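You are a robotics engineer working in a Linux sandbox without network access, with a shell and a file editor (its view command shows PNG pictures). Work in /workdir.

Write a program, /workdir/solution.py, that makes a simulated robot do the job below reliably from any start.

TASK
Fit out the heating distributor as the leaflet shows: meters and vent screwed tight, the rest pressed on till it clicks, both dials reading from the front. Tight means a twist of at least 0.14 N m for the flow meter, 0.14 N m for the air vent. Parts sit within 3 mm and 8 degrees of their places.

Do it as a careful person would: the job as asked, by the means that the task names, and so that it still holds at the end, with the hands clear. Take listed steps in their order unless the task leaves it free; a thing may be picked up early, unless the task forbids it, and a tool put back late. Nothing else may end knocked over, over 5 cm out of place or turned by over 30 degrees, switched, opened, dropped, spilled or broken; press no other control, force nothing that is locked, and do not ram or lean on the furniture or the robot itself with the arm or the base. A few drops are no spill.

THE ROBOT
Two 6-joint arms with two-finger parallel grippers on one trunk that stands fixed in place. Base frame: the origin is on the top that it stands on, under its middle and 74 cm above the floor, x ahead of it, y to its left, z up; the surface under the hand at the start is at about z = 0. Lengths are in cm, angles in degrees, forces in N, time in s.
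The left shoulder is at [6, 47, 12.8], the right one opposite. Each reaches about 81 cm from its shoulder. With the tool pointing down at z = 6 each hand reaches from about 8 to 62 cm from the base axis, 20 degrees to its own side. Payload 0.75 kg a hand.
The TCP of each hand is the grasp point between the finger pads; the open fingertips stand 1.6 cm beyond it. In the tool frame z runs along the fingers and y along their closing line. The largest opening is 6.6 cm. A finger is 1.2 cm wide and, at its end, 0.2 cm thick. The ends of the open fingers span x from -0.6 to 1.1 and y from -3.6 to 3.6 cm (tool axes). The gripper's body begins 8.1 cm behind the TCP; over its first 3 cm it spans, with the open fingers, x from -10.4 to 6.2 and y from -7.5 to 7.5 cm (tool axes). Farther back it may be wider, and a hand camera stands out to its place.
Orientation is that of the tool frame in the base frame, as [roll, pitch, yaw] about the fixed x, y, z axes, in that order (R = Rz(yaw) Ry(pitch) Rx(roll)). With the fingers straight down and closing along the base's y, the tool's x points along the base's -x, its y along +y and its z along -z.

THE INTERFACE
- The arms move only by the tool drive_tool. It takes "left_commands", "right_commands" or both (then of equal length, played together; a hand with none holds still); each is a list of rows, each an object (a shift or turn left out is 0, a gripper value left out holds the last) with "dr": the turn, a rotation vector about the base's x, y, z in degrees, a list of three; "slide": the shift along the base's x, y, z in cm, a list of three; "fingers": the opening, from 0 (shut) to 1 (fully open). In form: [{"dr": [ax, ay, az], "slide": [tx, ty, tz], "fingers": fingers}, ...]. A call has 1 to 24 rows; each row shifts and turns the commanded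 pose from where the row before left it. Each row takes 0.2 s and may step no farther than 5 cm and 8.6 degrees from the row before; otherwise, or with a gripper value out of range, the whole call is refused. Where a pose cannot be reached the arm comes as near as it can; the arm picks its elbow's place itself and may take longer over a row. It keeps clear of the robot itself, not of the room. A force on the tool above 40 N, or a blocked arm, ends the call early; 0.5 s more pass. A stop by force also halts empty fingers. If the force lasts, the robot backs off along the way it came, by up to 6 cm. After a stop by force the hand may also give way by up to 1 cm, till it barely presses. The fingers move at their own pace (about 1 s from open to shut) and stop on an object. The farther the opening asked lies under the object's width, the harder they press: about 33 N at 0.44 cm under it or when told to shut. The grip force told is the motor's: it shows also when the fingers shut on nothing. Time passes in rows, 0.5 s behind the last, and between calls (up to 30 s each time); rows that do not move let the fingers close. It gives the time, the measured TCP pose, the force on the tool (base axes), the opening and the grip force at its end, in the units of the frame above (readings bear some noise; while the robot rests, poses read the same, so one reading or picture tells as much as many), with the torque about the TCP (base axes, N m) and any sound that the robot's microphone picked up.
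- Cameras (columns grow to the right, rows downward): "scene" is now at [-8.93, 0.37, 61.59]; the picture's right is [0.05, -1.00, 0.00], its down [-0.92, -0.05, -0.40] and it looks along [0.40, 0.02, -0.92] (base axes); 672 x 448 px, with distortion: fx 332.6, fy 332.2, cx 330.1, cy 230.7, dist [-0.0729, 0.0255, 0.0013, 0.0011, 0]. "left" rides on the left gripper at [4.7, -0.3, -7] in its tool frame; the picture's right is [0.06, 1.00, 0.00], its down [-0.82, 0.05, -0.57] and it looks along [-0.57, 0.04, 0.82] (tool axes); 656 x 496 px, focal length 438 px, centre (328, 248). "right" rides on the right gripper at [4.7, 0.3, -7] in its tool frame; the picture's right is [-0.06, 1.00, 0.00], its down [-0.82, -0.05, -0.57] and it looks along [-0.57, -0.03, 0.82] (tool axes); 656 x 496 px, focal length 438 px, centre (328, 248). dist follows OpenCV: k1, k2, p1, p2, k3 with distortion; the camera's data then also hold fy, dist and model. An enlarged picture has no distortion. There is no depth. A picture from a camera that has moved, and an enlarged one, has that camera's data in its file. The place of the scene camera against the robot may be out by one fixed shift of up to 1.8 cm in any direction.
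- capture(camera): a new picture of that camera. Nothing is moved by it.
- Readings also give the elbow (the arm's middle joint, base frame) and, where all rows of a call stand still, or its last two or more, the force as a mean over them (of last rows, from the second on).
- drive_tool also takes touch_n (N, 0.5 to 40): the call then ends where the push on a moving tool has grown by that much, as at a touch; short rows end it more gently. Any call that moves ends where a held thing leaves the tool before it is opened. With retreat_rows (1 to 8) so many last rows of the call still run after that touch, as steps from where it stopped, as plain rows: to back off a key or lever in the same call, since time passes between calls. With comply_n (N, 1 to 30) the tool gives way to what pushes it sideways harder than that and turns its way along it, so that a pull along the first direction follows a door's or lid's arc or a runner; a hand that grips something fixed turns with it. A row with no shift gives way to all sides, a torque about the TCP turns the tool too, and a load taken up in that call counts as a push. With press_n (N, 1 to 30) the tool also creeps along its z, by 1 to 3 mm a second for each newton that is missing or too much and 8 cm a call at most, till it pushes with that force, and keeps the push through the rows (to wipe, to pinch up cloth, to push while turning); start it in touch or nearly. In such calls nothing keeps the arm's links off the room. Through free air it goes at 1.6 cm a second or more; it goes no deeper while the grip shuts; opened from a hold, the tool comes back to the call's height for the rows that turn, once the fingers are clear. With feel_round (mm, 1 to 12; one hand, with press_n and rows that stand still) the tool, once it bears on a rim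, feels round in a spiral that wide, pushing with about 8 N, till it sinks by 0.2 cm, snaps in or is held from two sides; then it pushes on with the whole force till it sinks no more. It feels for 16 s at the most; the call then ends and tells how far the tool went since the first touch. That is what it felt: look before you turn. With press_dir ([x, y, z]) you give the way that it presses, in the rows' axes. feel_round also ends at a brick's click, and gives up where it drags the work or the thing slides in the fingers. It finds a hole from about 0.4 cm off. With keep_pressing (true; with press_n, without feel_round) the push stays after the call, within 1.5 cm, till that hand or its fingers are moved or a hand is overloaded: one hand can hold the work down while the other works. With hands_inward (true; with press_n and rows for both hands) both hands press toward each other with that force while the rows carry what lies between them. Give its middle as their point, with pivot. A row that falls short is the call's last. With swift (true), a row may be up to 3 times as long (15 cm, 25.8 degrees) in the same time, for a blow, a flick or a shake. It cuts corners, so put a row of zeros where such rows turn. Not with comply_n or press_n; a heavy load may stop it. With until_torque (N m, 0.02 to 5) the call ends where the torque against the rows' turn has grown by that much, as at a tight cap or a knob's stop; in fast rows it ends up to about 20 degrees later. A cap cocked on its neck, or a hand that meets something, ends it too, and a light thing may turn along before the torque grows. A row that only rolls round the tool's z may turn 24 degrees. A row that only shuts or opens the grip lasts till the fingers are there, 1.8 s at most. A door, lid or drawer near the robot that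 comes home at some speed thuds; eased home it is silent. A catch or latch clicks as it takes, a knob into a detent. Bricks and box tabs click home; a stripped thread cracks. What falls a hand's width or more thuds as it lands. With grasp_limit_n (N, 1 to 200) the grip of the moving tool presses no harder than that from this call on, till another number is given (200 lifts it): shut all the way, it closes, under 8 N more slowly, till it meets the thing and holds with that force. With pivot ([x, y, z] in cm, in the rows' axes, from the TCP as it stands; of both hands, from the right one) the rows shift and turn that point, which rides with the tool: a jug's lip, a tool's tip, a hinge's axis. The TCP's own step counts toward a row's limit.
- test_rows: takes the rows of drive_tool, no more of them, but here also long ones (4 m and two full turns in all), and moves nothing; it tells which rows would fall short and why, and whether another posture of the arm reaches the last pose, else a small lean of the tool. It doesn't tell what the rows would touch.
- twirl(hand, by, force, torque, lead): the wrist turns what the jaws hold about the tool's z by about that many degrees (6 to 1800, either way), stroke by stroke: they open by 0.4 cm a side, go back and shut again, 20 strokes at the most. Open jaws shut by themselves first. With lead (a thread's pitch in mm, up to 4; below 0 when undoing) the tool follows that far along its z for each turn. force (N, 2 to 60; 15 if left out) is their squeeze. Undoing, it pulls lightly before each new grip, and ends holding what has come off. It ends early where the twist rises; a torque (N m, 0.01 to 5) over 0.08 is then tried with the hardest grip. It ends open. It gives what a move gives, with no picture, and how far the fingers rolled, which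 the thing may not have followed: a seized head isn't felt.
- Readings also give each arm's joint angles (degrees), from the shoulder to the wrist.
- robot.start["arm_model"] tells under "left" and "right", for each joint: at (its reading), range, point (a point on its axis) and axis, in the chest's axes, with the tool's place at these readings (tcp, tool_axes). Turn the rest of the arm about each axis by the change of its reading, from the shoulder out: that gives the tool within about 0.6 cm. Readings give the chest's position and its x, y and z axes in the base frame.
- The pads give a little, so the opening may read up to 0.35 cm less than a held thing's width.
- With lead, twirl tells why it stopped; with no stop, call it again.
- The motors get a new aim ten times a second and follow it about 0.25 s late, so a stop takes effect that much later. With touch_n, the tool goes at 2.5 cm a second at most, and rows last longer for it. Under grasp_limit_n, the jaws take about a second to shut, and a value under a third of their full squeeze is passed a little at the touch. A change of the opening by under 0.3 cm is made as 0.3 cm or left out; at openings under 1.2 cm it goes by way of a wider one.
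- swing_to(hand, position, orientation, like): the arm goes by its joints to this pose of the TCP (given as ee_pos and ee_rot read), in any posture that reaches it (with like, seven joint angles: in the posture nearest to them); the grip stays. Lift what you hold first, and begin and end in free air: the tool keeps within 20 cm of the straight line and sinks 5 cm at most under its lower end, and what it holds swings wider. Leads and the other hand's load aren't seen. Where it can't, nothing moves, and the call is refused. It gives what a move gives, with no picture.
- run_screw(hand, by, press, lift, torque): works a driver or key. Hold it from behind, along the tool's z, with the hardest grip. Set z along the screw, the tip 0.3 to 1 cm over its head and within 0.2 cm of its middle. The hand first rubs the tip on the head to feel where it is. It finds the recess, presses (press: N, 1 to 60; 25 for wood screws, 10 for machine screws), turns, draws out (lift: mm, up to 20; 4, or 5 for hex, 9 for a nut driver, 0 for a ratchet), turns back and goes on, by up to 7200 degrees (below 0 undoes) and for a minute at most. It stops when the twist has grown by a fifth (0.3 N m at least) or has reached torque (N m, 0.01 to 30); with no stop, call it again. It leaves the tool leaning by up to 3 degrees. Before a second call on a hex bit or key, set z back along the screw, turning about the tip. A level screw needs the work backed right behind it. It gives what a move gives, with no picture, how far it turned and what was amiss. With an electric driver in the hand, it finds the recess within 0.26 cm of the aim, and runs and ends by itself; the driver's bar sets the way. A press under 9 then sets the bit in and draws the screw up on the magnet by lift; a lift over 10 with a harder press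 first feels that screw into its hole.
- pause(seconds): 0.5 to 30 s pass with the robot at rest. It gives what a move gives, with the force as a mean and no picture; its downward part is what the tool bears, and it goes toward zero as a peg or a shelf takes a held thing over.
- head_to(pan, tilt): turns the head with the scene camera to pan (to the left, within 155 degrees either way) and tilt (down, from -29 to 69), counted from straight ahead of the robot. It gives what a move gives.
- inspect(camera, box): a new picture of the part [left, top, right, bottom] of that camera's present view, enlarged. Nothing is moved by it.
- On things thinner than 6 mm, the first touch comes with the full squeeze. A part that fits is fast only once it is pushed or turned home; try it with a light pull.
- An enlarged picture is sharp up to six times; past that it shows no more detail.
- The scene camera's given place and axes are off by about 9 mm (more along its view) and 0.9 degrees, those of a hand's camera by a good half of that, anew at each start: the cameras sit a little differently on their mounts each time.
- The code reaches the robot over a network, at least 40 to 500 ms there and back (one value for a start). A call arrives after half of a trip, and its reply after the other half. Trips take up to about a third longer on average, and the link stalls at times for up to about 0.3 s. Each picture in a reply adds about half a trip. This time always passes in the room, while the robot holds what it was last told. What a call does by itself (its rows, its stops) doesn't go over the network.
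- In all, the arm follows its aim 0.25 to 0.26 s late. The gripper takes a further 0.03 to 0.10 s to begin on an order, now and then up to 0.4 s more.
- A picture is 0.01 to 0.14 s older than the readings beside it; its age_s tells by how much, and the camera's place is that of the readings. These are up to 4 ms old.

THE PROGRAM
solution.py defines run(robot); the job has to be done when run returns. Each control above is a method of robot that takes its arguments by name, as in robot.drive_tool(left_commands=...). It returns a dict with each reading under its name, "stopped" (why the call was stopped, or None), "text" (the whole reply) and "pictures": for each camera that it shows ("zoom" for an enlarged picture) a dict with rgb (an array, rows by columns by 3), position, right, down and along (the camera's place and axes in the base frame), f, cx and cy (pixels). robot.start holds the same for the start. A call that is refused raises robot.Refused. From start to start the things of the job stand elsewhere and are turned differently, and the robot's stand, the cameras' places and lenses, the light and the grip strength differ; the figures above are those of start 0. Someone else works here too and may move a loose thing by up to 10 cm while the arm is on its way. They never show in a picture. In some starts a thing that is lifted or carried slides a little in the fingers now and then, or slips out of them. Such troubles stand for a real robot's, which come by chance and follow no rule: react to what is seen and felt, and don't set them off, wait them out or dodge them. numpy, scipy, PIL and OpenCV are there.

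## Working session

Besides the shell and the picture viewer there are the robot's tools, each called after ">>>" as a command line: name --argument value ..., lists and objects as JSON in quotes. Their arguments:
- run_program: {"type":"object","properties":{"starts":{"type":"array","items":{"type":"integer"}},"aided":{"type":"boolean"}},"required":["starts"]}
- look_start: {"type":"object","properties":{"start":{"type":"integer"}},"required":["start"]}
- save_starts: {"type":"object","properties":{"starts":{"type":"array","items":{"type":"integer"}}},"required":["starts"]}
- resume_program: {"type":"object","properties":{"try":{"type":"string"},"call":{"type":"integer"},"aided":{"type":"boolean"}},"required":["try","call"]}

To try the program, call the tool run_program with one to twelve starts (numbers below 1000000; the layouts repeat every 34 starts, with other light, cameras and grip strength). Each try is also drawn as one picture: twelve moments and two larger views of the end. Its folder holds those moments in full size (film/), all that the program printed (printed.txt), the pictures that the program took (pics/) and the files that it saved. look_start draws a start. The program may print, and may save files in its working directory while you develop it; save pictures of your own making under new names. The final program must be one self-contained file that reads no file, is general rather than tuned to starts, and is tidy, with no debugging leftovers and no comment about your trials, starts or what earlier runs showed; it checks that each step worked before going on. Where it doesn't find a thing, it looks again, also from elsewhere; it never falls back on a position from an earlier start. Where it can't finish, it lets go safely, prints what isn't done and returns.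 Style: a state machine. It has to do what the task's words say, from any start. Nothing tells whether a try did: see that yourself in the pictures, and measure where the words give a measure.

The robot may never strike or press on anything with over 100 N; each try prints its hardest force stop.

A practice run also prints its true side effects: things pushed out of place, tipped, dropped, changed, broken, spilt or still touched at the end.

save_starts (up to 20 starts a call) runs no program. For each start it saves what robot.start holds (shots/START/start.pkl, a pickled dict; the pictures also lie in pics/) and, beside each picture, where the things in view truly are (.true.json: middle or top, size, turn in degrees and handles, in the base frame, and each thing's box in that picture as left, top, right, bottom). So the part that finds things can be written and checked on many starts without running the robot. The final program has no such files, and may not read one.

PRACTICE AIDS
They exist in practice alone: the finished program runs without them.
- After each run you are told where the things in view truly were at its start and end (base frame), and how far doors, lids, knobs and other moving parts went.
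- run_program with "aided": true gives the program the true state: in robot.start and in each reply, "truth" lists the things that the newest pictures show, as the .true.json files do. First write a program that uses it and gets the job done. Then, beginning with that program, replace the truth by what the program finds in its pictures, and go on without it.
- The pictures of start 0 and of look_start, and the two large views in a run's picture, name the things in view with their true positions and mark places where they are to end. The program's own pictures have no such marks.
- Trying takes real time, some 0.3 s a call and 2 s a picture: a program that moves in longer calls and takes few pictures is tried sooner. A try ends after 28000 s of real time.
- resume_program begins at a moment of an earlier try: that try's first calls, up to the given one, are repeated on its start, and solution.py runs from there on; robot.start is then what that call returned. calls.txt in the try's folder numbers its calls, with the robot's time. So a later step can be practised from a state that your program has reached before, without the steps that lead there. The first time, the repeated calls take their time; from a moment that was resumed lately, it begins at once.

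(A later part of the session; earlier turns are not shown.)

```bash
cd /workdir && cat src/a_*.py src/b_*.py
```

```text
import functools
import itertools
from collections import Counter, namedtuple
from contextlib import suppress
from dataclasses import dataclass

import cv2
import numpy as np
from scipy.spatial import ConvexHull
from scipy.spatial.transform import Rotation

cv2.setNumThreads(1)

# ------------------------------------------------------------------ geometry
# Lengths are in cm and angles in degrees. A pose is a 4 x 4 matrix; a twist is a shift
# and a turn (a rotation vector) about the pose's own origin.

X, Y, Z = np.eye(3)


def length(v):
    return np.linalg.norm(v, axis=-1)


def unit(v):
    v = np.asarray(v, float)
    return v / np.maximum(length(v), 1e-12)[..., None]


def angle(a, b):
    return np.degrees(np.arccos(np.clip(np.sum(unit(a) * unit(b), -1), -1, 1)))


def bearing(v):
    return np.degrees(np.arctan2(v[..., 1], v[..., 0]))


def wrap(degrees):
    return (degrees + 180) % 360 - 180


def turn(vector):
    return cv2.Rodrigues(np.radians(np.asarray(vector, float)))[0]


def turn_of(matrix):
    return Rotation.from_matrix(matrix).as_rotvec(degrees=True)


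def turn_between(a, b):
    """The shortest turn that takes direction a to direction b."""
    axis = np.cross(a, b)
    if length(axis) < 1e-9:
        axis = np.cross(a, X if abs(a[0]) < 0.9 else Y)
    return turn(unit(axis) * angle(a, b))


def about(axis, degrees):
    """Poses turned about axis 0, 1 or 2, for one angle or an array of them."""
    a = np.radians(degrees)
    i, j = (axis + 1) % 3, (axis + 2) % 3
    result = np.zeros(np.shape(a) + (4, 4))
    result[..., 3, 3] = result[..., axis, axis] = 1
    result[..., i, i] = result[..., j, j] = np.cos(a)
    result[..., j, i] = np.sin(a)
    result[..., i, j] = -result[..., j, i]
    return result


def pose(position=(0, 0, 0), axes=np.eye(3)):
    result = np.eye(4)
    result[:3, :3], result[:3, 3] = axes, position
    return result


def along_axis(position, axis):
    return pose(position, turn_between(Z, unit(axis)))


def inverse(frame):
    return pose(-frame[:3, :3].T @ frame[:3, 3], frame[:3, :3].T)


def place(frame, points):
    return np.asarray(points, float) @ frame[:3, :3].T + frame[:3, 3]


def place_all(frames, points):
    """The points as each of many poses places them."""
    return points @ np.swapaxes(frames[..., :3, :3], -1, -2) + frames[..., None, :3, 3]


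def shifted(frame, shift):
    result = frame.copy()
    result[..., :3, 3] += shift
    return result


def nudged(frame, twist):
    return pose(frame[:3, 3] + twist[:3], turn(twist[3:]) @ frame[:3, :3])


def twist_to(frame, goal):
    return np.r_[goal[:3, 3] - frame[:3, 3], turn_of(goal[:3, :3] @ frame[:3, :3].T)]


def lever(offset):
    """Turns a twist about the origin into the same twist about a point at this offset."""
    return np.block([[np.eye(3), np.radians(np.cross(np.eye(3), offset)).T], [np.zeros((3, 3)), np.eye(3)]])


def certainty(spread, axes=np.eye(3), pivot=(0, 0, 0)):
    """The information matrix of a twist with these standard deviations along the axes at the pivot."""
    to_pivot = np.kron(np.eye(2), axes.T) @ lever(pivot)
    return to_pivot.T @ np.diag(1 / np.square(spread)) @ to_pivot


def ramp(value, zero, one):
    return np.clip((value - zero) / (one - zero), 0, 1)


def grid(xs, ys):
    return np.stack(np.meshgrid(xs, ys, indexing="ij"), -1)


def line(a, b, spacing):
    return np.linspace(a, b, max(2, int(np.ceil(np.linalg.norm(np.subtract(a, b)) / spacing)) + 1))


# -------------------------------------------------------------------- solids

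class Lathe:
    """A solid of turned pieces, each (origin, axis, profile).

    A profile lists (radius, height, paint) corners; the paint is that of the band to the
    next corner. Pieces that are only round by approximation come under `rough`: they
    hide and block, but give no edges.
    """

    def __init__(self, pieces, rough=(), spacing=0.2):
        bands, paints, points, tangents, limbs = [], [], [], [], []
        for index, (origin, axis, profile) in enumerate([*pieces, *rough]):
            frame, sharp = along_axis(origin, axis), index < len(pieces)
            for (r0, h0, paint), (r1, h1, _) in zip(profile, profile[1:]):
                bands.append([*origin, *frame[:3, 2], r0, h0, r1, h1 + 1e-3 * (h0 == h1)])
                paints.append(paint)
                limbs.append(round(abs(h1 - h0) / spacing) * sharp)
            for radius, height in dict.fromkeys(c[:2] for c in profile if c[0] > 0 and sharp):
                spokes = about(2, np.linspace(0, 360, 6 + int(6 * radius / spacing), endpoint=False))
                points.append(place(frame, spokes[:, :3, 0] * radius + Z * height))
                tangents.append(spokes[:, :3, 1] @ frame[:3, :3].T)
        self.bands, self.paints = np.array(bands), np.array(paints)
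        self.rim_points, self.rim_tangents = np.vstack(points), np.vstack(tangents)
        self.limb_band = np.repeat(np.arange(len(bands)), limbs)
        self.limb_share = np.concatenate([(np.arange(n) + 0.5) / max(n, 1) for n in limbs])
        ends = np.vstack([self.bands[:, :3] + self.bands[:, 3:6] * self.bands[:, [k]] for k in (7, 9)])
        self.middle = (ends.min(0) + ends.max(0)) / 2
        self.size = np.hypot(length(ends - self.middle), np.r_[self.bands[:, 6], self.bands[:, 8]]).max()

    def edges(self, eye):
        """Points and directions of the rims and of the outlines as seen from the eye."""
        band = self.bands[self.limb_band]
        origin, axis, (r0, h0, r1, h1) = band[:, :3], band[:, 3:6], band[:, 6:].T
        height = np.sum((eye - origin) * axis, 1)
        out = eye - origin - height[:, None] * axis
        slope, rise = (r1 - r0) / (h1 - h0), self.limb_share * (h1 - h0)
        cos = (r0 + slope * (height - h0)) / np.maximum(length(out), 1e-6)
        sin, keep = np.sqrt(1 - np.minimum(cos ** 2, 1)), np.abs(cos) < 0.99
        points, tangents = [self.rim_points], [self.rim_tangents]
        for side in (1, -1):
            spoke = cos[:, None] * unit(out) + side * sin[:, None] * np.cross(axis, unit(out))
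            centre = origin + axis * (h0 + rise)[:, None]
            points.append((centre + spoke * (r0 + slope * rise)[:, None])[keep])
            tangents.append(unit(axis + spoke * slope[:, None])[keep])
        return np.vstack(points), np.vstack(tangents)

    def meet(self, eye, rays):
        """How far each unit ray from the eye goes till it meets each band."""
        origin, axis, (r0, h0, r1, h1) = self.bands[:, :3], self.bands[:, 3:6], self.bands[:, 6:].T
        offset, slope = eye - origin, (r1 - r0) / (h1 - h0)
        height = np.sum(offset * axis, 1)
        radius = r0 + slope * (height - h0)
        climb = rays @ axis.T
        a = 1 - climb ** 2 * (1 + slope ** 2)
        b = rays @ offset.T - climb * (height + slope * radius)
        square = b * b - a * (np.sum(offset ** 2, 1) - height ** 2 - radius ** 2)
        ray, band = np.nonzero((square > 0) & (a != 0))
        a, b, root = a[ray, band], b[ray, band], np.sqrt(square[ray, band])
        found = np.full(len(ray), np.inf)
        for t in ((-b - root) / a, (-b + root) / a):
            share = (height[band] + t * climb[ray, band] - h0[band]) / (h1 - h0)[band]
            found = np.where((share >= 0) & (share <= 1) & (t > 0) & (t < found), t, found)
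        result = np.full(climb.shape, np.inf)
        result[ray, band] = found
        return result

    def depth(self, eye, rays):
        return self.meet(eye, rays).min(1)

    @functools.cache
    def skin(self, spacing):
        """Points all over the surface."""
        points = []
        for band in self.bands:
            spokes = about(2, np.linspace(0, 360, 6 + int(6.3 * max(band[6::2]) / spacing)))[:, :3, 0]
            circles = [spokes * radius + Z * height for radius, height in line(band[6:8], band[8:], spacing)]
            points.append(place(along_axis(band[:3], band[3:6]), np.vstack(circles)))
        return np.vstack(points)


class Block:
    """A convex solid, given by its corners."""

    def __init__(self, corners):
        self.corners = np.array(corners, float)
        self.planes = np.unique(ConvexHull(self.corners).equations.round(6), axis=0)
        self.middle = (self.corners.min(0) + self.corners.max(0)) / 2
        self.size = length(self.corners - self.middle).max()

    def depth(self, eye, rays):
        closing = rays @ self.planes[:, :3].T
        t = -(self.planes[:, :3] @ eye + self.planes[:, 3]) / np.where(closing == 0, 1e-12, closing)
        enter, leave = np.where(closing < 0, t, 0).max(1), np.where(closing >= 0, t, np.inf).min(1)
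        return np.where(enter < leave, enter, np.inf)


def lattice(corners, counts):
    """Points on the faces of a block whose eight corners come in the order of a box's."""
    shares = [np.linspace((1, 0), (0, 1), count) for count in counts]
    points = np.einsum("ai,bj,ck,ijkx->abcx", *shares, np.reshape(corners, (2, 2, 2, 3)))
    points[1:-1, 1:-1, 1:-1] = np.nan
    return points[np.isfinite(points[..., 0])]


def box(xs, ys, zs):
    return Block(list(itertools.product(xs, ys, zs)))


class Wire:
    """Straight edges, each given by its two ends, and the blocks that hide some of them."""

    def __init__(self, segments, spacing, blocks=()):
        runs = [line(a, b, spacing) for a, b in segments]
        self.points = np.vstack(runs)
        self.tangents = np.vstack([np.tile(unit(run[-1] - run[0]), (len(run), 1)) for run in runs])
        self.blocks = blocks
        self.middle = self.points.mean(0)
        self.size = length(self.points - self.middle).max()

    def edges(self, eye):
        return self.points, self.tangents

    def depth(self, eye, rays):
        return np.min([np.full(len(rays), np.inf), *(block.depth(eye, rays) for block in self.blocks)], 0)


def framework(blocks, spacing):
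    """Boxes as one solid with edges."""
    return Wire([(a, b) for block in blocks for a, b in itertools.combinations(block.corners, 2)
                 if np.sum(a != b) == 1], spacing, blocks)


Body = namedtuple("Body", "solid pose")


def first_hit(bodies, eye, rays):
    """How far each unit ray from the eye goes till it meets one of the bodies."""
    nearest = np.full(len(rays), np.inf)
    for solid, frame in bodies:
        middle = place(frame, solid.middle) - eye
        near = np.flatnonzero(middle @ middle - np.maximum(rays @ middle, 0) ** 2 < solid.size ** 2)
        if len(near):
            depth = solid.depth(place(inverse(frame), eye), rays[near] @ frame[:3, :3])
            nearest[near] = np.minimum(nearest[near], depth)
    return nearest


# -------------------------------------------------------------------- models

FULL_OPENING, FINGERTIP = 6.6, 1.55
FINGER_CORNERS = np.array([(-0.1, 0, 1.55), (0.8, 0, 1.55), (-0.1, 0.15, 1.55), (0.8, 0.15, 1.55),
                           (-2.2, 0.45, -4.7), (1.9, 0.45, -4.7), (-2.2, 0.9, -4.7), (1.9, 3.6, -4.7)])
KNUCKLE_CORNERS = np.array([(2.15, 0.4, -4.1), (2.15, 3.5, -4.1), (2.75, 0.45, -4.6), (2.75, 4.0, -4.6),
                            (2.75, 0.45, -8.1), (2.75, 4.2, -8.1), (1.2, 0.45, -8.1), (1.2, 4.2, -8.1),
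                            (1.2, 0.4, -4.1), (1.2, 3.5, -4.1)])
FINGER_BLOCKS = {side: [Block(corners * [1, side, 1]) for corners in (FINGER_CORNERS, KNUCKLE_CORNERS)]
                 for side in (1, -1)}
OPEN_FINGER_EDGES = Wire([(np.multiply(a, [1, side, 1]), np.multiply(b, [1, side, 1]))
                          for side in (1, -1) for a, b in [((0.77, 3.263, 1.538), (-0.07, 3.263, 1.538)),
                                                           ((-0.128, 3.27, 1.447), (-1.51, 3.596, -3.0)),
                                                           ((0.972, 3.237, 1.428), (1.896, 5.059, -3.0))]], 0.06)


HAND_BLOCKS = [box((-3.2, 3.2), (-7.5, 7.5), (-12, -8.1)),      # the rails that the fingers run on
               box((-10.4, 0), (-3.2, 3.2), (-14, -8.1)),       # a bracket
               box((2.8, 7.0), (-2.8, 2.8), (-11, -5.8)),       # the camera
               box((-3.5, 3.5), (-3.5, 3.5), (-23, -12))]       # the wrist

# The robot's stands: the post of the head and the two arms' bases.
POST = box((-14, 2.5), (-2.5, 2.5), (0, 70))
STANDS = [box((-20, 5.5), (-5.5, 5.5), (0, 3))]
for _y in (47, -47):
    STANDS += [Block([(x, _y + y, z) for x, y in ((16.2, 6), (10, 12), (-20, 12), (16.2, -6), (10, -12), (-20, -12))
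                      for z in (0, 2.5)]), box((-20, 13), (_y - 7.5, _y + 7.5), (0, 16))]


def finger_bodies(tool, opening):
    return [Body(block, tool @ pose(Y * side * opening / 2)) for side in (1, -1) for block in FINGER_BLOCKS[side]]


# The distributor's frame: x along the bars away from the dials, y toward the red bar, z from the table.
BAR_Y, BAR_Z, PORT_TOP, VALVE_SHOULDER, SOCKET_TOP = 3.6, 5.8, 9.08, 8.08, 9.8
CIRCUIT_X, VENT_X, SOCKET_X = (-7.1, -1.6, 3.9, 9.4), 14.8, -12.8


def painted(paint, *corners):
    return [(radius, height, paint) for radius, height in corners]


def drum(paint, radius, low, high):
    return painted(paint, (0, low), (radius, low), (radius, high), (0, high))


def distributor_solid():
    pieces, rough = [], []
    for y, colour in ((BAR_Y, "red"), (-BAR_Y, "blue")):
        bar = (0, y, BAR_Z)
        pieces.append((bar, X, [(1.7, -14.48, "brass"), (1.7, -11.48, colour), (1.7, -10.8, "brass"),
                                (1.7, 16.33, "brass"), (0, 16.33, "brass")]))
        pieces += [(bar, X, drum("grey", 1.87, x - 0.68, x + 0.68)) for x in (-9.79, 12.1)]
        pieces.append(((SOCKET_X, y, 0), Z, painted(colour, (1.1, BAR_Z), (1.1, SOCKET_TOP), (0.58, SOCKET_TOP),
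                                                    (0.43, SOCKET_TOP - 0.12), (0, SOCKET_TOP - 0.12))))
        rough.append((bar, X, drum("grey", 2.1, -16.4, -14.55)))
    port = painted("brass", (1.59, BAR_Z), (1.59, PORT_TOP), (0.84, PORT_TOP), (0.69, PORT_TOP - 0.15),
                   (0, PORT_TOP - 0.15))
    valve = painted("brass", (1.48, BAR_Z), (1.48, VALVE_SHOULDER), (1.0, VALVE_SHOULDER), (1.0, 9.12),
                    (0.85, 9.28), (0, 9.28))
    pieces += [((x, BAR_Y, 0), Z, port) for x in (*CIRCUIT_X, VENT_X)]
    pieces += [((x, -BAR_Y, 0), Z, valve) for x in CIRCUIT_X]
    return Lathe(pieces, rough, spacing=0.25)


DISTRIBUTOR = distributor_solid()
DISTRIBUTOR_FEET = [box((-11, 13.3), (-5, 5), (0, 4.5)),
                    *(box((x - 1.1, x + 1.1), (-7.3, 7.3), (0, 1.5)) for x in (-9.79, 12.1))]
DISTRIBUTOR_MARKS = ([((x, y, BAR_Z + 0.8), "brass", 1) for x in np.arange(-8, 16.5, 2) for y in (BAR_Y, -BAR_Y)]
                     + [((SOCKET_X, BAR_Y, 9), "red", 5), ((SOCKET_X, -BAR_Y, 9), "blue", 5)])

# The bench is the board with its rails and racks. Its frame lies on the table under the
# board's middle, with x toward the leaflet.
BOARD_TOP, BOARD_HALF = 1.2, np.array([14.8, 43.05])
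RACK_X, RAIL_Y, RAIL_TOP = 9.47, 42.68, 1.9
BENCH = framework([box((-14.8, 14.8), (-43.05, 43.05), (0, BOARD_TOP)),
                   box((-14.8, 14.8), (42.3, 43.05), (BOARD_TOP, RAIL_TOP)),
                   box((-14.8, 14.8), (-43.05, -42.3), (BOARD_TOP, RAIL_TOP)),
                   box((7.78, 11.16), (19.73, 40.55), (BOARD_TOP, 2.65)),
                   box((7.78, 11.16), (-39.53, -21.0), (BOARD_TOP, 3.48))], 0.5)
BENCH_MARKS = [((x, y, RAIL_TOP), "orange", 1) for x in np.linspace(-14.4, 14.4, 17) for y in (RAIL_Y, -RAIL_Y)]
TABLE_LOW, TABLE_HIGH = np.array([-42, -60]), np.array([40, 60])

# The leaflet leans back on a wedge behind the board. Its frame lies where its face would meet the table.
SLOPE, LEAFLET_HALF = np.tan(np.radians(30)), 21.05
LEAFLET = Block([(x, side * LEAFLET_HALF, z) for x, z in ((0.3, 0), (0.3, 0.5), (26.2 * SLOPE, 26.2), (17, 26.2), (17, 0))
                 for side in (1, -1)])
LEAFLET_STEPS = [box((z * SLOPE + 0.1, 17), (-LEAFLET_HALF, LEAFLET_HALF), (0, z + 0.4)) for z in np.arange(0, 26, 0.4)]
LEAFLET_CORNERS = [(z * SLOPE, side * LEAFLET_HALF, z) for side, z in ((1, 16), (1, 0.5), (-1, 0.5), (-1, 16))]
LEAFLET_EDGES = Wire(zip(LEAFLET_CORNERS, LEAFLET_CORNERS[1:]), 0.4)
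LEAFLET_MARKS = [mark for white, inset in ((1, 0.5), (-1, -0.5)) for mark in
                 [((0.3 + inset, y, 0.5), "white", white) for y in range(-20, 21, 4)]
                 + [((z * SLOPE, side * (LEAFLET_HALF - inset), z), "white", 2 * white)
                    for z in (3, 8) for side in (1, -1)]]


Grip = namedtuple("Grip", "height depth offset floor")
# The pads take a part's axis at `height`, their tips reaching `depth` past that point,
# which lies at `offset` along the tool's x. No fingertip comes lower on the part than `floor`.


@dataclass(eq=False)
class Kind:
    """A kind of part. Its frame has z along its axis and the origin at its lower end when fitted."""
    name: str
    profile: list
    grip: Grip
    seats: list             # its origin when home, in the distributor's frame
    entry: float            # how far over home it must be to clear its seat,
    mouth: float            # to begin its close fit,
    perch: float            # and at most, when it rests in its seat before it is driven home
    paint: str              # the paint that gives it away, and the least area of it that shows
    area: float
    tilts: tuple            # how it may come to rest, the usual ways first
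    holes: tuple = ()       # its origin when it stands in a rack, in the bench's frame
    tread: tuple = ()       # the radius and the height at which fingertips can press on it

    def __post_init__(self):
        self.solid = Lathe([((0, 0, 0), Z, self.profile)], spacing=0.12)
        self.radius, self.height = np.array([corner[:2] for corner in self.profile]).max(0)


def dial_kind(colour, y):
    profile = (painted("grey", (0, 0), (0.4, 0)) + painted(colour, (0.4, 2.0), (2.0, 2.0), (2.0, 3.25))
               + painted("white", (1.72, 3.38), (0, 3.38)))
    return Kind(colour + " dial", profile, Grip(2.6, 0.6, 0.15, 1.0), [(SOCKET_X, y, SOCKET_TOP - 2.0)],
                entry=2.0, mouth=2.0, perch=0.9, paint=colour, area=0.8,
                tilts=((0, 51, 180), (15, 32, 70, 90, 110, 160)), holes=[(RACK_X, y, 1.48) for y in (-30.3, -23.4)])


HOOP_TILTS = (0,), (15, 30, 45, 60, 88)
STEM = painted("brass", (0, 0), (0.46, 0), (0.61, 0.15))
METER = Kind("flow meter",
             STEM + painted("black", (0.61, 1.22), (1.17, 1.22), (1.17, 3.27), (1.02, 3.43))
             + painted("clear", (0.69, 3.43), (0.69, 6.6), (0.5, 6.8), (0, 6.8)),
             Grip(2.45, 0.6, 0.15, 1.5), [(x, BAR_Y, PORT_TOP - 1.22) for x in CIRCUIT_X],
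             entry=1.22, mouth=1.22, perch=0.75, paint="black", area=1.5,
             tilts=((0, 92), (75, 108)), holes=[(RACK_X, 21.73 + 5.6 * k, 1.42) for k in range(4)])
VENT = Kind("air vent",
            STEM + painted("brass", (0.61, 1.22), (1.38, 1.22), (1.38, 5.0), (1.18, 5.2))
            + painted("black", (0.5, 5.2), (0.5, 5.9), (0, 5.9)),
            Grip(3.3, 0.8, 0.15, 1.5), [(VENT_X, BAR_Y, PORT_TOP - 1.22)],
            entry=1.22, mouth=1.22, perch=0.75, paint="brass", area=2.0,
            tilts=((0, 90), (75, 105)), holes=[(RACK_X, -37.17, 2.24)])
COLLAR = Kind("lock collar",
              painted("red", (1.25, 0), (1.7, 0), (1.7, 1.23), (1.35, 1.27), (1.25, 1.16), (1.25, 0)),
              Grip(0.7, 0.38, 0.25, 0.32), [(x, BAR_Y, PORT_TOP) for x in CIRCUIT_X],
              entry=5.7, mouth=2.15, perch=0.6, paint="red", area=0.9, tilts=HOOP_TILTS, tread=(1.36, 1.27))
RING = Kind("adaptor ring",
            painted("grey", (1.04, 0), (1.61, 0), (1.61, 0.88), (1.49, 1.01), (1.16, 1.01), (1.04, 0.88), (1.04, 0)),
            Grip(0.6, 0.34, 0.25, 0.26), [(x, -BAR_Y, VALVE_SHOULDER) for x in CIRCUIT_X],
            entry=1.75, mouth=1.2, perch=0.5, paint="grey", area=0.9, tilts=HOOP_TILTS, tread=(1.22, 1.01))
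ACTUATOR = Kind("actuator head",
                painted("hollow", (0, 1.5), (1.65, 1.5)) + painted("white", (1.65, 0), (2.0, 0), (2.0, 4.5), (1.7, 4.8))
                + painted("blue", (0.9, 4.8), (0.9, 5.03), (0, 5.03)),
                Grip(2.6, 0.9, 0.2, 1.0), [(x, -BAR_Y, VALVE_SHOULDER + 0.16) for x in CIRCUIT_X],
                entry=1.6, mouth=0.88, perch=0.45, paint="white", area=3.5, tilts=((0, 90, 180), (18, 72, 108, 162)),
                tread=(1.25, 4.8))
RED_DIAL, BLUE_DIAL = dial_kind("red", BAR_Y), dial_kind("blue", -BAR_Y)
DIALS, THREADED, HOOPS = (RED_DIAL, BLUE_DIAL), (METER, VENT), (COLLAR, RING)
TURNED = THREADED + DIALS
RESTS_ON = {COLLAR: METER, ACTUATOR: RING}
NEEDLE = 150       # the bearing, on an upright dial, of the number that its needle points to
KINDS = (METER, VENT, COLLAR, RING, ACTUATOR, RED_DIAL, BLUE_DIAL)      # in the leaflet's order


# ------------------------------------------------------------------- terrain

class Terrain:
    """A map of how high things stand."""

    CELL, CORNER, SHAPE = 0.2, np.array([-24, -72]), np.array([520, 720])

    def __init__(self, bodies):
        self.heights = np.zeros(self.SHAPE, np.float32)
        blocks = [place(frame, solid.corners) for solid, frame in bodies if isinstance(solid, Block)]
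        for corners in sorted(blocks, key=lambda corners: corners[:, 2].max()):
            outline = cv2.convexHull(((corners[:, :2] - self.CORNER) / self.CELL - 0.5).astype(np.float32))
            cv2.fillConvexPoly(self.heights, np.round(outline[..., ::-1] * 16).astype(np.int32),
                               corners[:, 2].max(), shift=4)
        for solid, frame in bodies:
            if isinstance(solid, Lathe):
                points = place(frame, solid.skin(0.14))
                np.maximum.at(self.heights.ravel(), self.cells(points), points[:, 2].astype(np.float32))
        self.layers = {0: self.heights}

    def cells(self, points):
        i, j = (np.clip(((points[..., k] - self.CORNER[k]) / self.CELL).astype(int), 0, self.SHAPE[k] - 1)
                for k in (0, 1))
        return i * self.SHAPE[1] + j

    def height(self, points, margin=0.0):
        """The greatest height within a margin round each point; with a margin below 0, the least."""
        steps = round(margin / self.CELL)
        if steps not in self.layers:
            disc = cv2.getStructuringElement(cv2.MORPH_ELLIPSE, (2 * abs(steps) + 1,) * 2)
            self.layers[steps] = (cv2.dilate if steps > 0 else cv2.erode)(self.heights, disc)
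        return self.layers[steps].ravel()[self.cells(points)]

    def headroom(self, points, margin=0.0):
        return (points[..., 2] - self.height(points, margin)).min(-1)
```

```bash
cd /workdir && cat src/c_*.py src/f_*.py
```

```text
# ------------------------------------------------------------------ pictures

Fit = namedtuple("Fit", "pose support count information")


def redrawn(picture, focal, centre, size):
    """A picture as a lens without distortion would have taken it."""
    lens = np.array([[picture["f"], 0, picture["cx"] - 0.5],
                     [0, picture.get("fy", picture["f"]), picture["cy"] - 0.5], [0, 0, 1]])
    ideal = np.array([[focal, 0, centre[0]], [0, focal, centre[1]], [0, 0, 1]])
    maps = cv2.initUndistortRectifyMap(lens, np.array(picture.get("dist", [0] * 5), float), None, ideal,
                                       tuple(size), cv2.CV_32FC1)
    return cv2.remap(picture["rgb"], *maps, cv2.INTER_CUBIC)


def mosaic(whole, tiles, zoom=2.7):
    """One sharp picture from a plain one and enlargements of it, matched in exposure."""
    focal = whole["f"] * zoom
    corners = np.array([(np.array(corner) - (tile["cx"], tile["cy"])) * focal / tile["f"]
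                        for tile in tiles for corner in ((0, 0), tile["rgb"].shape[1::-1])])
    centre, size = -corners.min(0), np.ptp(corners, axis=0).astype(int)
    rough = redrawn(whole, focal, centre, size)
    sharp = rough.astype(np.float32)
    for tile in tiles:
        part = redrawn(tile, focal, centre, size)
        inside = cv2.erode(part.any(2).astype(np.uint8), np.ones((5, 5))) > 0
        a, b = rough[inside][::7].astype(float), part[inside][::7].astype(float)
        fair = (np.minimum(a, b).min(1) > 20) & (np.maximum(a, b).max(1) < 250)
        sharp[inside] = part[inside] * np.median(a[fair] / b[fair], 0)
    return {"rgb": sharp, "f": focal, "cx": centre[0] + 0.5, "cy": centre[1] + 0.5}


def grain_of(tone):
    """The direction across the edges at each pixel, as a vector of up to unit length at twice the angle."""
    gx, gy = cv2.Sobel(tone, -1, 1, 0) / 8, cv2.Sobel(tone, -1, 0, 1) / 8
    grain = np.dstack([np.sum(gx * gx - gy * gy, 2), np.sum(2 * gx * gy, 2)])
    return grain / (length(grain)[..., None] + 0.06 ** 2)


class View:
    """A picture and the true pose of its camera."""

    def __init__(self, picture, camera, source=None):
        self.rgb, self.camera = picture["rgb"], camera
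        self.source = source    # the camera's name and what the robot told of its place
        self.riders = []        # bodies that block the view, in the camera's frame
        self.focal = picture["f"]
        self.centre = np.array([picture["cx"], picture["cy"]], float) - 0.5
        if np.any(picture.get("dist", 0)):
            self.rgb = redrawn(picture, self.focal, self.centre, self.rgb.shape[1::-1])
        self.size = np.array(self.rgb.shape[1::-1])
        self.colours = cv2.GaussianBlur(self.rgb.astype(np.float32), (0, 0), 0.7)
        self.tone = np.log(self.colours + 25)
        self.gain = np.ones(3, np.float32)

    @property
    def eye(self):
        return self.camera[:3, 3]

    @property
    def blockers(self):
        return [Body(solid, self.camera @ frame) for solid, frame in self.riders]

    def pixels(self, points):
        local = place(inverse(self.camera), points)
        return local[..., :2] / np.maximum(local[..., 2:], 1e-3) * self.focal + self.centre

    def rays(self, pixels):
        flat = (np.asarray(pixels, float) - self.centre) / self.focal
        return unit(np.concatenate([flat, np.ones_like(flat[..., :1])], -1)) @ self.camera[:3, :3].T

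    def at_height(self, pixels, height):
        rays = self.rays(pixels)
        return self.eye + rays * ((height - self.eye[2]) / np.minimum(rays[..., 2], -1e-3))[..., None]

    def scale(self, point):
        """Pixels per cm at a point."""
        return self.focal / max((point - self.eye) @ self.camera[:3, 2], 1.0)

    def shows(self, points, others=(), border=4):
        pixels, span = self.pixels(points), length(points - self.eye)
        seen = np.all((pixels > border) & (pixels < self.size - 1 - border), 1)
        rays = unit(points[seen] - self.eye)
        seen[seen] = first_hit([*self.blockers, *others], self.eye, rays) > span[seen] - 0.25
        return seen

    def sample(self, points):
        """The colours at an array of points, in rows and columns."""
        return cv2.remap(self.colours, self.pixels(points).astype(np.float32), None, cv2.INTER_LINEAR) / self.gain

    def bare(self, points, others):
        """Whether the lines of sight through these points are in the picture and meet none of the bodies."""
        flat = points.reshape(-1, 3)
        pixels = self.pixels(flat)
        seen = np.all((pixels > 2) & (pixels < self.size - 3), 1)
        seen[seen] = np.isinf(first_hit([*self.blockers, *others], self.eye, unit(flat[seen] - self.eye)))
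        return seen.reshape(points.shape[:-1])

    def across(self, point, reach, spacing):
        """A square grid of points round this one, facing the camera, and the grid's axes."""
        axes = turn_between(self.camera[:3, 2], unit(point - self.eye)) @ self.camera[:3, :3]
        steps = np.arange(-round(reach / spacing), round(reach / spacing) + 1) * spacing
        return point + grid(steps, steps) @ axes[:, :2].T, axes

    def open_edges(self, solid, frame, others):
        """The edge samples of a solid that nothing hides, in the solid's own frame."""
        eye = place(inverse(frame), self.eye)
        points, tangents = solid.edges(eye)
        seen = self.shows(place(frame, points), others)
        points, tangents = points[seen], tangents[seen]
        seen = solid.depth(eye, unit(points - eye)) > length(points - eye) - 0.25
        return points[seen], tangents[seen]

    def outline(self, frame, points, tangents):
        """Pixels and normals of edge samples, and how a twist moves them along the normals."""
        world = place(frame, points)
        pixels = self.pixels(world)
        run = unit(self.pixels(place(frame, points + 1e-3 * tangents)) - pixels)
        normals = np.c_[-run[:, 1], run[:, 0]]
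        depth = (world - self.eye) @ self.camera[:3, 2]
        slope = np.c_[normals * self.focal, -np.sum(normals * (pixels - self.centre), 1)]
        slope = slope @ self.camera[:3, :3].T / depth[:, None]
        return pixels, normals, np.c_[slope, np.radians(np.cross(world - frame[:3, 3], slope))]

    def steps_across(self, pixels, normals, reach):
        """Offsets and weights of the colour steps along each normal."""
        offsets = np.arange(-reach - 2, reach + 3)
        side, strip = np.c_[normals[:, 1], -normals[:, 0]], 0
        for k in (-1.5, 0, 1.5):
            grid = (pixels + k * side)[:, None] + offsets[None, :, None] * normals[:, None]
            strip = strip + cv2.remap(self.tone, grid.astype(np.float32), None, cv2.INTER_LINEAR,
                                      borderMode=cv2.BORDER_REPLICATE)
        step = length(strip[:, 2:] - strip[:, :-2]) / 6
        a, b, c = step[:, :-2], step[:, 1:-1], step[:, 2:]
        peak = (b >= a) & (b > c)
        fine = np.where(peak, 0.5 * (a - c) / np.minimum(a - 2 * b + c, -1e-9), 0)
        return offsets[2:-2] + fine, np.where(peak, b ** 2 / (b ** 2 + 0.05 ** 2), 0)

    def refine(self, solid, expected, prior, others=(), start=None, widths=(3, 2, 1.4, 1, 1)):
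        """Draws the solid's edges onto the picture's, held to the expected pose by the prior."""
        frame = expected if start is None else start
        for stage, width in enumerate(widths):
            if stage in (0, len(widths) - 2):
                points, tangents = self.open_edges(solid, frame, others)
                if len(points) < 15:
                    return Fit(frame, 0.0, 0, np.zeros((6, 6)))
            pixels, normals, motion = self.outline(frame, points, tangents)
            offsets, weights = self.steps_across(pixels, normals, int(2.5 * width + 2))
            astray, twist = twist_to(expected, frame), np.zeros(6)
            for _ in range(5):
                pull = weights * np.exp(-0.5 * ((offsets - (motion @ twist)[:, None]) / width) ** 2)
                total = pull.sum(1)
                weighted = motion.T * (total / (total + 0.3) / (6 * width ** 2))
                information = weighted @ motion
                aims = np.sum(pull * offsets, 1) / (total + 1e-9)
                twist = np.linalg.solve(information + prior, weighted @ aims - prior @ astray)
            frame = nudged(frame, twist)
        return Fit(frame, np.minimum(total, 1).mean(), len(points), information)

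    def guesses(self, solid, frame, others, reach, spins=(0,), zooms=(1,)):
        """Poses near this one whose edges best match the picture's edge directions."""
        points, tangents = self.open_edges(solid, frame, others)
        if len(points) < 15:
            return []
        grain = cv2.GaussianBlur(grain_of(cv2.pyrDown(self.tone)), (0, 0), 1.0)
        reach, rim = int(reach / 2) + 1, 30
        grain = np.pad(grain.astype(np.float32), [(reach + rim,) * 2] * 2 + [(0, 0)])
        middle = place(frame, points).mean(0)
        ray, found = middle - self.eye, []
        for spin, zoom in itertools.product(spins, zooms):
            trial = pose(self.eye + ray * zoom, turn(unit(ray) * spin)) @ shifted(frame, -middle)
            pixels, normals, _ = self.outline(trial, points, tangents)
            cells = np.clip(np.round(pixels / 2).astype(int) + rim, 0, self.size // 2 + 2 * rim - 1)
            low, high = cells.min(0), cells.max(0) + 1
            stamp = np.zeros((*(high - low)[::-1], 2), np.float32)
            np.add.at(stamp, tuple((cells - low).T[::-1]),
                      np.c_[normals[:, 0] ** 2 - normals[:, 1] ** 2, 2 * normals[:, 0] * normals[:, 1]])
            window = grain[low[1]:high[1] + 2 * reach, low[0]:high[0] + 2 * reach]
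            _, best, _, where = cv2.minMaxLoc(cv2.matchTemplate(window, stamp, cv2.TM_CCORR))
            aim = self.rays(self.pixels(middle) + 2.0 * (np.array(where) - reach))
            found.append((best, pose(self.eye, turn_between(unit(ray), aim)) @ shifted(trial, -self.eye)))
        return [guess for _, guess in sorted(found, key=lambda pair: -pair[0])[:3]]

    def locate(self, solid, expected, prior, others=(), start=None):
        """Fits a solid, searching as widely as the prior leaves open."""
        points, tangents = self.open_edges(solid, expected, others)
        if len(points) < 15:
            return Fit(expected, 0.0, 0, np.zeros((6, 6)))
        motion, spread = self.outline(expected, points, tangents)[2], np.linalg.inv(prior)
        reach = 2 * np.sqrt(np.percentile(np.sum(motion @ spread * motion, 1), 80))
        starts = [expected if start is None else start]
        if reach > 6 and start is None:
            wide = reach > 40
            starts += self.guesses(solid, expected, others, min(reach, 120),
                                   (-6, -4, -2, 0, 2, 4, 6) if wide else (0,), (0.96, 1, 1.04) if wide else (1,))
        fits = [self.refine(solid, expected, prior, others, start) for start in starts]
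        return max(fits, key=lambda fit: fit.support * min(1, fit.count / len(points)))


# ------------------------------------------------------------- finding things

BOARD_COLOUR, TABLE_COLOUR = np.array([150, 128, 102]), np.array([190, 154, 106])
PLAN_CELL, STAMP_CELL, EDGE_WEIGHT = 0.4, 0.25, 8.0
PLAN = grid(np.arange(-8, 72, PLAN_CELL), np.arange(-66, 66, PLAN_CELL))

Sighting = namedtuple("Sighting", "kind pose support agreement share evidence")


def plan_at(height):
    return np.dstack([PLAN, np.full(PLAN.shape[:2], height)])


def paints_of(colours):
    """How much each colour looks like each paint, from 0 to 1."""
    r, g, b = np.moveaxis(np.log(np.maximum(colours, 0) + 12), -1, 0)
    warmth = g - b
    redness = r - g - 0.04 - 0.5 * warmth
    red = ramp(redness, 0.15, 0.35) * ramp(warmth, 0.6, 0.45)
    blue = ramp(warmth, -0.12, -0.25)
    plain = ramp(warmth, 0.18, 0.08) * (1 - blue) * (1 - red)
    black = ramp(g, 4.5, 4.2) * ramp(warmth, 0.35, 0.2) * (1 - blue) * (1 - red)
    return {"red": red, "blue": blue, "black": black,
            "orange": ramp(redness, 0.06, 0.14) * ramp(warmth, 0.35, 0.5),
            "brass": ramp(warmth, 0.42, 0.55) * ramp(redness, 0.15, 0.08),
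            "white": plain * ramp(g, 4.0, 4.7),
            "grey": plain * ramp(g, 3.5, 3.9) * ramp(g, 5.8, 5.4),
            "hollow": 0.3 + 0.7 * np.maximum(plain, black),
            "clear": 0.3 + 0.7 * np.maximum(np.maximum(plain, black), red)}


def balance(view, bench, others):
    """Takes out the picture's brightness and colour cast, going by the board and the table."""
    points = view.at_height(grid(*(np.linspace(4, n - 5, 45) for n in view.size)), BOARD_TOP)
    local = place(inverse(bench), points)[..., :2]
    seen = view.bare(points, others) & np.all((local > TABLE_LOW) & (local < TABLE_HIGH), -1)
    board = np.all(np.abs(local) < BOARD_HALF, -1)
    if np.sum(seen & board) > 150:
        seen &= board
    if seen.sum() > 20:
        ratios = view.sample(points) / np.where(board[..., None], BOARD_COLOUR, TABLE_COLOUR)
        ratios = np.log(ratios[seen] + 0.01)
        view.gain *= np.exp(np.median(ratios - ratios[:, 1:2], 0) + np.percentile(ratios[:, 1], 60))


def find_site(view, marks, yaws):
    """Where on the table a pattern of painted marks fits best, and how well."""
    maps = {(point[2], paint): None for point, paint, _ in marks}
    for height, paint in maps:
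        shown = paints_of(view.sample(plan_at(height)))[paint]
        maps[height, paint] = np.pad(cv2.GaussianBlur(shown, (0, 0), 0.8), 120)
    best, (rows, columns) = (0, None), PLAN.shape[:2]
    for yaw in yaws:
        score = np.zeros((rows, columns), np.float32)
        for point, paint, weight in marks:
            i, j = np.round(place(about(2, yaw), point)[:2] / PLAN_CELL).astype(int) + 120
            score += weight * maps[point[2], paint][i:i + rows, j:j + columns]
        if score.max() > best[0]:
            best = score.max(), pose((*PLAN.reshape(-1, 2)[score.argmax()], 0)) @ about(2, yaw)
    return best[1], best[0] / sum(max(weight, 0) for _, _, weight in marks)


def paints_seen(kind, eye, points):
    """The paint and the distance of a part on each line of sight, in the part's own frame; no paint beside it."""
    met = kind.solid.meet(eye, unit(points.reshape(-1, 3) - eye)).reshape(*points.shape[:-1], -1)
    return np.where(np.isfinite(met.min(-1)), kind.solid.paints[met.argmin(-1)], ""), met.min(-1)


@functools.cache
def stamp_of(kind, slant):
    """A part's paints, a rim round them and the grain of its edges, with its axis at this slant from the line of sight."""
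    count = 2 * int((kind.solid.size + 0.5) / STAMP_CELL)
    steps = np.arange(-count, count + 1) * STAMP_CELL / 2
    to_part = pose(kind.solid.middle) @ about(1, -slant)
    eye = place(to_part, -40 * Z)
    seen, _ = paints_seen(kind, eye, place(to_part, np.pad(grid(steps, steps), ((0, 0), (0, 0), (0, 1)))))
    rim = cv2.dilate((seen != "").astype(np.uint8), np.ones((7, 7))) > (seen != "")
    points, tangents = kind.solid.edges(eye)
    bare = kind.solid.depth(eye, unit(points - eye)) > length(points - eye) - 0.25
    points, runs = place(inverse(to_part), points[bare]), tangents[bare] @ to_part[:3, :2]
    cells = np.round(points[:, :2] / (1 + points[:, 2:] / 40) / (STAMP_CELL / 2)).astype(int) + count
    edges = np.zeros(seen.shape, complex)
    np.add.at(edges, tuple(cells.T), -EDGE_WEIGHT * (runs @ [1, 1j]) ** 2 / (length(runs) + 0.05))
    layers = np.dstack([*(seen == paint for paint in np.unique(kind.solid.paints)), rim, edges.real, edges.imag])
    return cv2.GaussianBlur(layers.astype(np.float32), (0, 0), 1.0)


@functools.cache
def resting_axes(kind):
    """Directions that a resting part's axis may have, and how likely each is."""
    found = [(about(2, heading) @ about(1, tilt), weight) for tilts, weight in zip(kind.tilts, (1, 0.9))
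             for tilt in tilts
             for heading in np.linspace(0, 360, max(1, round(30 * np.sin(np.radians(tilt)))), endpoint=False)]
    return np.array([frame[:3, 2] for frame, _ in found]), np.array([weight for _, weight in found])


def blobs(view, kinds, bench, others):
    """Places where a kind's telling paint shows, with the kind."""
    if not kinds:
        return
    points = plan_at(2.5)
    local = place(inverse(bench), points)[..., :2]
    wanted = np.all((local > TABLE_LOW) & (local < TABLE_HIGH - [4, 2]), -1)
    wanted &= length(points - view.eye) < min(view.focal / 8.5, view.eye[2] / 0.45)
    wanted[wanted] = view.bare(points[wanted], others)
    shown = paints_of(view.sample(points))
    wanted = cv2.erode(wanted.astype(np.float32), np.ones((3, 3)))
    for kind in kinds:
        paint, width = shown[kind.paint] * wanted, 0.75 * kind.radius / PLAN_CELL
        near, far = (cv2.GaussianBlur(paint, (0, 0), sigma) for sigma in (width, 2.5 * width))
        area = (near - far) * 12 * (width * PLAN_CELL) ** 2
        peaks = (area > kind.area) & (area == cv2.dilate(area, np.ones((7, 7))))
        found = list(points[peaks][np.argsort(-area[peaks])][:16])
        for hole in kind.holes:
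            point = view.at_height(view.pixels(place(bench, hole + kind.solid.middle)), 2.5)
            if wanted.ravel()[length(points - point).argmin()] and all(length(point - other) > 1.5 for other in found):
                found.append(point)
        yield from ((kind, point) for point in found)


def likely_poses(view, kind, point, others):
    """Poses of a part near a point whose paints and edges match the picture's; their depth is still open."""
    count = int((kind.solid.size + 0.5) / STAMP_CELL)
    points, axes = view.across(point, count * STAMP_CELL + 2, STAMP_CELL)
    colours = view.sample(view.across(point, count * STAMP_CELL + 2, STAMP_CELL / 2)[0])
    shown = paints_of(colours)
    paints = np.dstack([*(2 * shown[paint] - 1 for paint in np.unique(kind.solid.paints)), -0.6 * shown[kind.paint]])
    in_sight = view.shows(points.reshape(-1, 3), others).reshape(*points.shape[:2], 1)
    layers = np.dstack([cv2.pyrDown(paints) * view.bare(points, others)[..., None],
                        cv2.pyrDown(grain_of(np.log(colours + 25)) * np.float32([-1, 1])) * in_sight])
    directions, weights = resting_axes(kind)
    size, stamps = 2 * count + 1, []
    for direction in directions @ axes:
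        matrix = cv2.getRotationMatrix2D((2.0 * count,) * 2, float(bearing(direction)), 0.5) - [0, 0, count]
        stamps.append(cv2.warpAffine(stamp_of(kind, 6 * round(angle(direction, Z) / 6)), matrix, (size, size)))
        stamps[-1][..., -2:] = stamps[-1][..., -2:] @ about(2, -2 * bearing(direction))[:2, :2]
    windows = np.lib.stride_tricks.sliding_window_view(layers, stamps[0].shape)
    scores = windows.reshape(-1, stamps[0].size) @ np.reshape(stamps, (len(stamps), -1)).T * STAMP_CELL ** 2
    middles = points[count:-count, count:-count].reshape(-1, 3)[scores.argmax(0)]
    scores, found = scores.max(0) * weights, []
    least = max(LEAST * kind.area, 0.7 * scores.max())
    count, apart = (6, 13) if kind.height < 2 else (3, 25)
    while len(found) < count:
        best = np.argmax(scores if found else scores * (weights == 1))
        if scores[best] > least:
            found.append(along_axis(middles[best], directions[best]) @ pose(-kind.solid.middle))
            scores[angle(directions, directions[best]) < (apart if len(found) > 1 else 10)] = 0
        elif scores.max() > least:
            weights = np.ones_like(weights)
        else:
            break
    return found


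LEAST = 1.0
def at_rest(view, kind, frame, bench, ground):
    """A pose slid along the line of sight to where the part lies on the ground or stands in a rack's hole."""
    ray = unit(place(frame, kind.solid.middle) - view.eye)
    down, drops = ray / -ray[2], np.arange(-4, 4, 0.25)
    room = ground.headroom(place(frame, kind.solid.skin(0.5)) + drops[:, None, None] * down, -0.2)
    drops = list((drops + np.minimum(room, 0.25))[:-1][(room[:-1] >= 0) & (room[1:] < 0)])
    for hole in kind.holes:
        if angle(frame[:3, 2], Z) < 15 and length(np.cross(place(bench, hole + kind.solid.middle) - view.eye, ray)) < 0.8:
            drops.append(frame[2, 3] - hole[2])
    return [shifted(frame, drop * down) for drop in drops]


def judged(view, kind, fit, others, in_front=False):
    """A fit with how much of the part shows and how well the paints agree.

    Unless it is known to be `in_front` of them, it gets no credit for pixels that other bodies may fill.
    """
    points, _ = view.across(place(fit.pose, kind.solid.middle), kind.solid.size, 0.2)
    to_part = inverse(fit.pose)
    paints, depths = paints_seen(kind, place(to_part, view.eye), place(to_part, points))
    seen = paints != ""
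    whole = seen.sum()
    points[seen] = view.eye + unit(points[seen] - view.eye) * depths[seen, None]
    seen[seen] = (view.shows if in_front else view.bare)(points[seen], others)
    shown = paints_of(view.sample(points))
    agreed = sum(shown[paint][seen & (paints == paint)].sum() for paint in np.unique(kind.solid.paints))
    agreement = agreed / max(seen.sum(), 1)
    evidence = seen.sum() * 0.04 * (2 * agreement - 1) * fit.support
    return Sighting(kind, fit.pose, fit.support, agreement, seen.sum() / max(whole, 1), evidence)


def oddness(kind, frame):
    """How many degrees a part's tilt is from the usual ones."""
    return np.abs(np.subtract(kind.tilts[0], angle(frame[:3, 2], Z))).min()


def quality(sighting):
    odd = np.interp(oddness(sighting.kind, sighting.pose), (4, 12, 90), (0, 0.04, 0.15))
    return sighting.support + sighting.agreement - 0.2 * (1 - sighting.share) - odd


def believable(sighting, least=1.25):
    return sighting.share > 0.3 and sighting.support > 0.52 and quality(sighting) > least


def merit(sighting):
    return sighting.evidence * (quality(sighting) - 0.8)


def sight(view, kind, point, bench, ground, others):
    """The best explanation of a blob as a part of this kind."""
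    found, coarse = [], max(2.0, 0.22 * view.scale(point))
    for guess in likely_poses(view, kind, point, others):
        prior = certainty([0.5, 0.5, 0.2, *[3 if angle(guess[:3, 2], Z) < 1 else 7] * 3])
        for frame in at_rest(view, kind, guess, bench, ground):
            frame = view.refine(kind.solid, frame, prior, others, widths=coarse * np.array([1, 0.7, 0.45])).pose
            frame = min(at_rest(view, kind, frame, bench, ground), key=lambda rest: abs(rest[2, 3] - frame[2, 3]),
                        default=frame)
            fit = view.refine(kind.solid, frame, prior, others, widths=(0.35 * coarse + 0.7, 1, 1))
            edge_on = abs(angle(fit.pose[:3, 2], point - view.eye) - 90) < 25
            if not (kind is RING and edge_on and oddness(kind, fit.pose) > 50):
                found.append(judged(view, kind, fit, others))
    return max(filter(believable, found), key=merit, default=None)


def find_parts(view, kinds, bench, ground, others):
    """Parts in a view, the plainest first, each accounting for pixels that none before it has."""
    taken, others = [], list(others)
    for group in ((METER, VENT, COLLAR, ACTUATOR, RED_DIAL, BLUE_DIAL), (RING,)):
        found = [sight(view, kind, point, bench, ground, others)
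                 for kind, point in blobs(view, [kind for kind in group if kind in kinds], bench, others)]
        for sighting in sorted(filter(None, found), key=merit, reverse=True):
            if believable(judged(view, sighting.kind, sighting, others)):
                taken.append(sighting)
                others.append(Body(sighting.kind.solid, sighting.pose))
    return taken


def faced(view, kind, frame, others=()):
    """A dial's pose turned so that y points to the top of its print, or None if that can't be read."""
    bearings, radii = np.arange(0, 360, 2.0), np.arange(0.15, 1.3, 0.05)
    points = place(frame, radii[:, None, None] * about(2, bearings)[:, :3, 0] + Z * kind.height)
    if angle(frame[:3, 2], view.eye - points[0, 0]) > 68 or view.bare(points, others).mean() < 0.93:
        return None
    ink = -np.log(view.sample(points) + 12)
    ink -= np.percentile(ink, 30, axis=1, keepdims=True)
    stroke = np.sum(ink[radii < 0.72].mean(2) * radii[radii < 0.72, None], 0)
    needle = bearings[stroke.argmax()]
    if stroke[np.abs(wrap(bearings - needle)) > 40].max() > 0.75 * stroke.max():
        return None
    numbers = ink[radii > 0.8].mean((0, 2)) * (np.abs(wrap(bearings - needle)) > 30)
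    phase = np.degrees(np.angle(np.sum(numbers * np.exp(6j * np.radians(bearings - needle))))) / 6
    return frame @ about(2, needle + phase - NEEDLE) if abs(phase) < 15 else None
```

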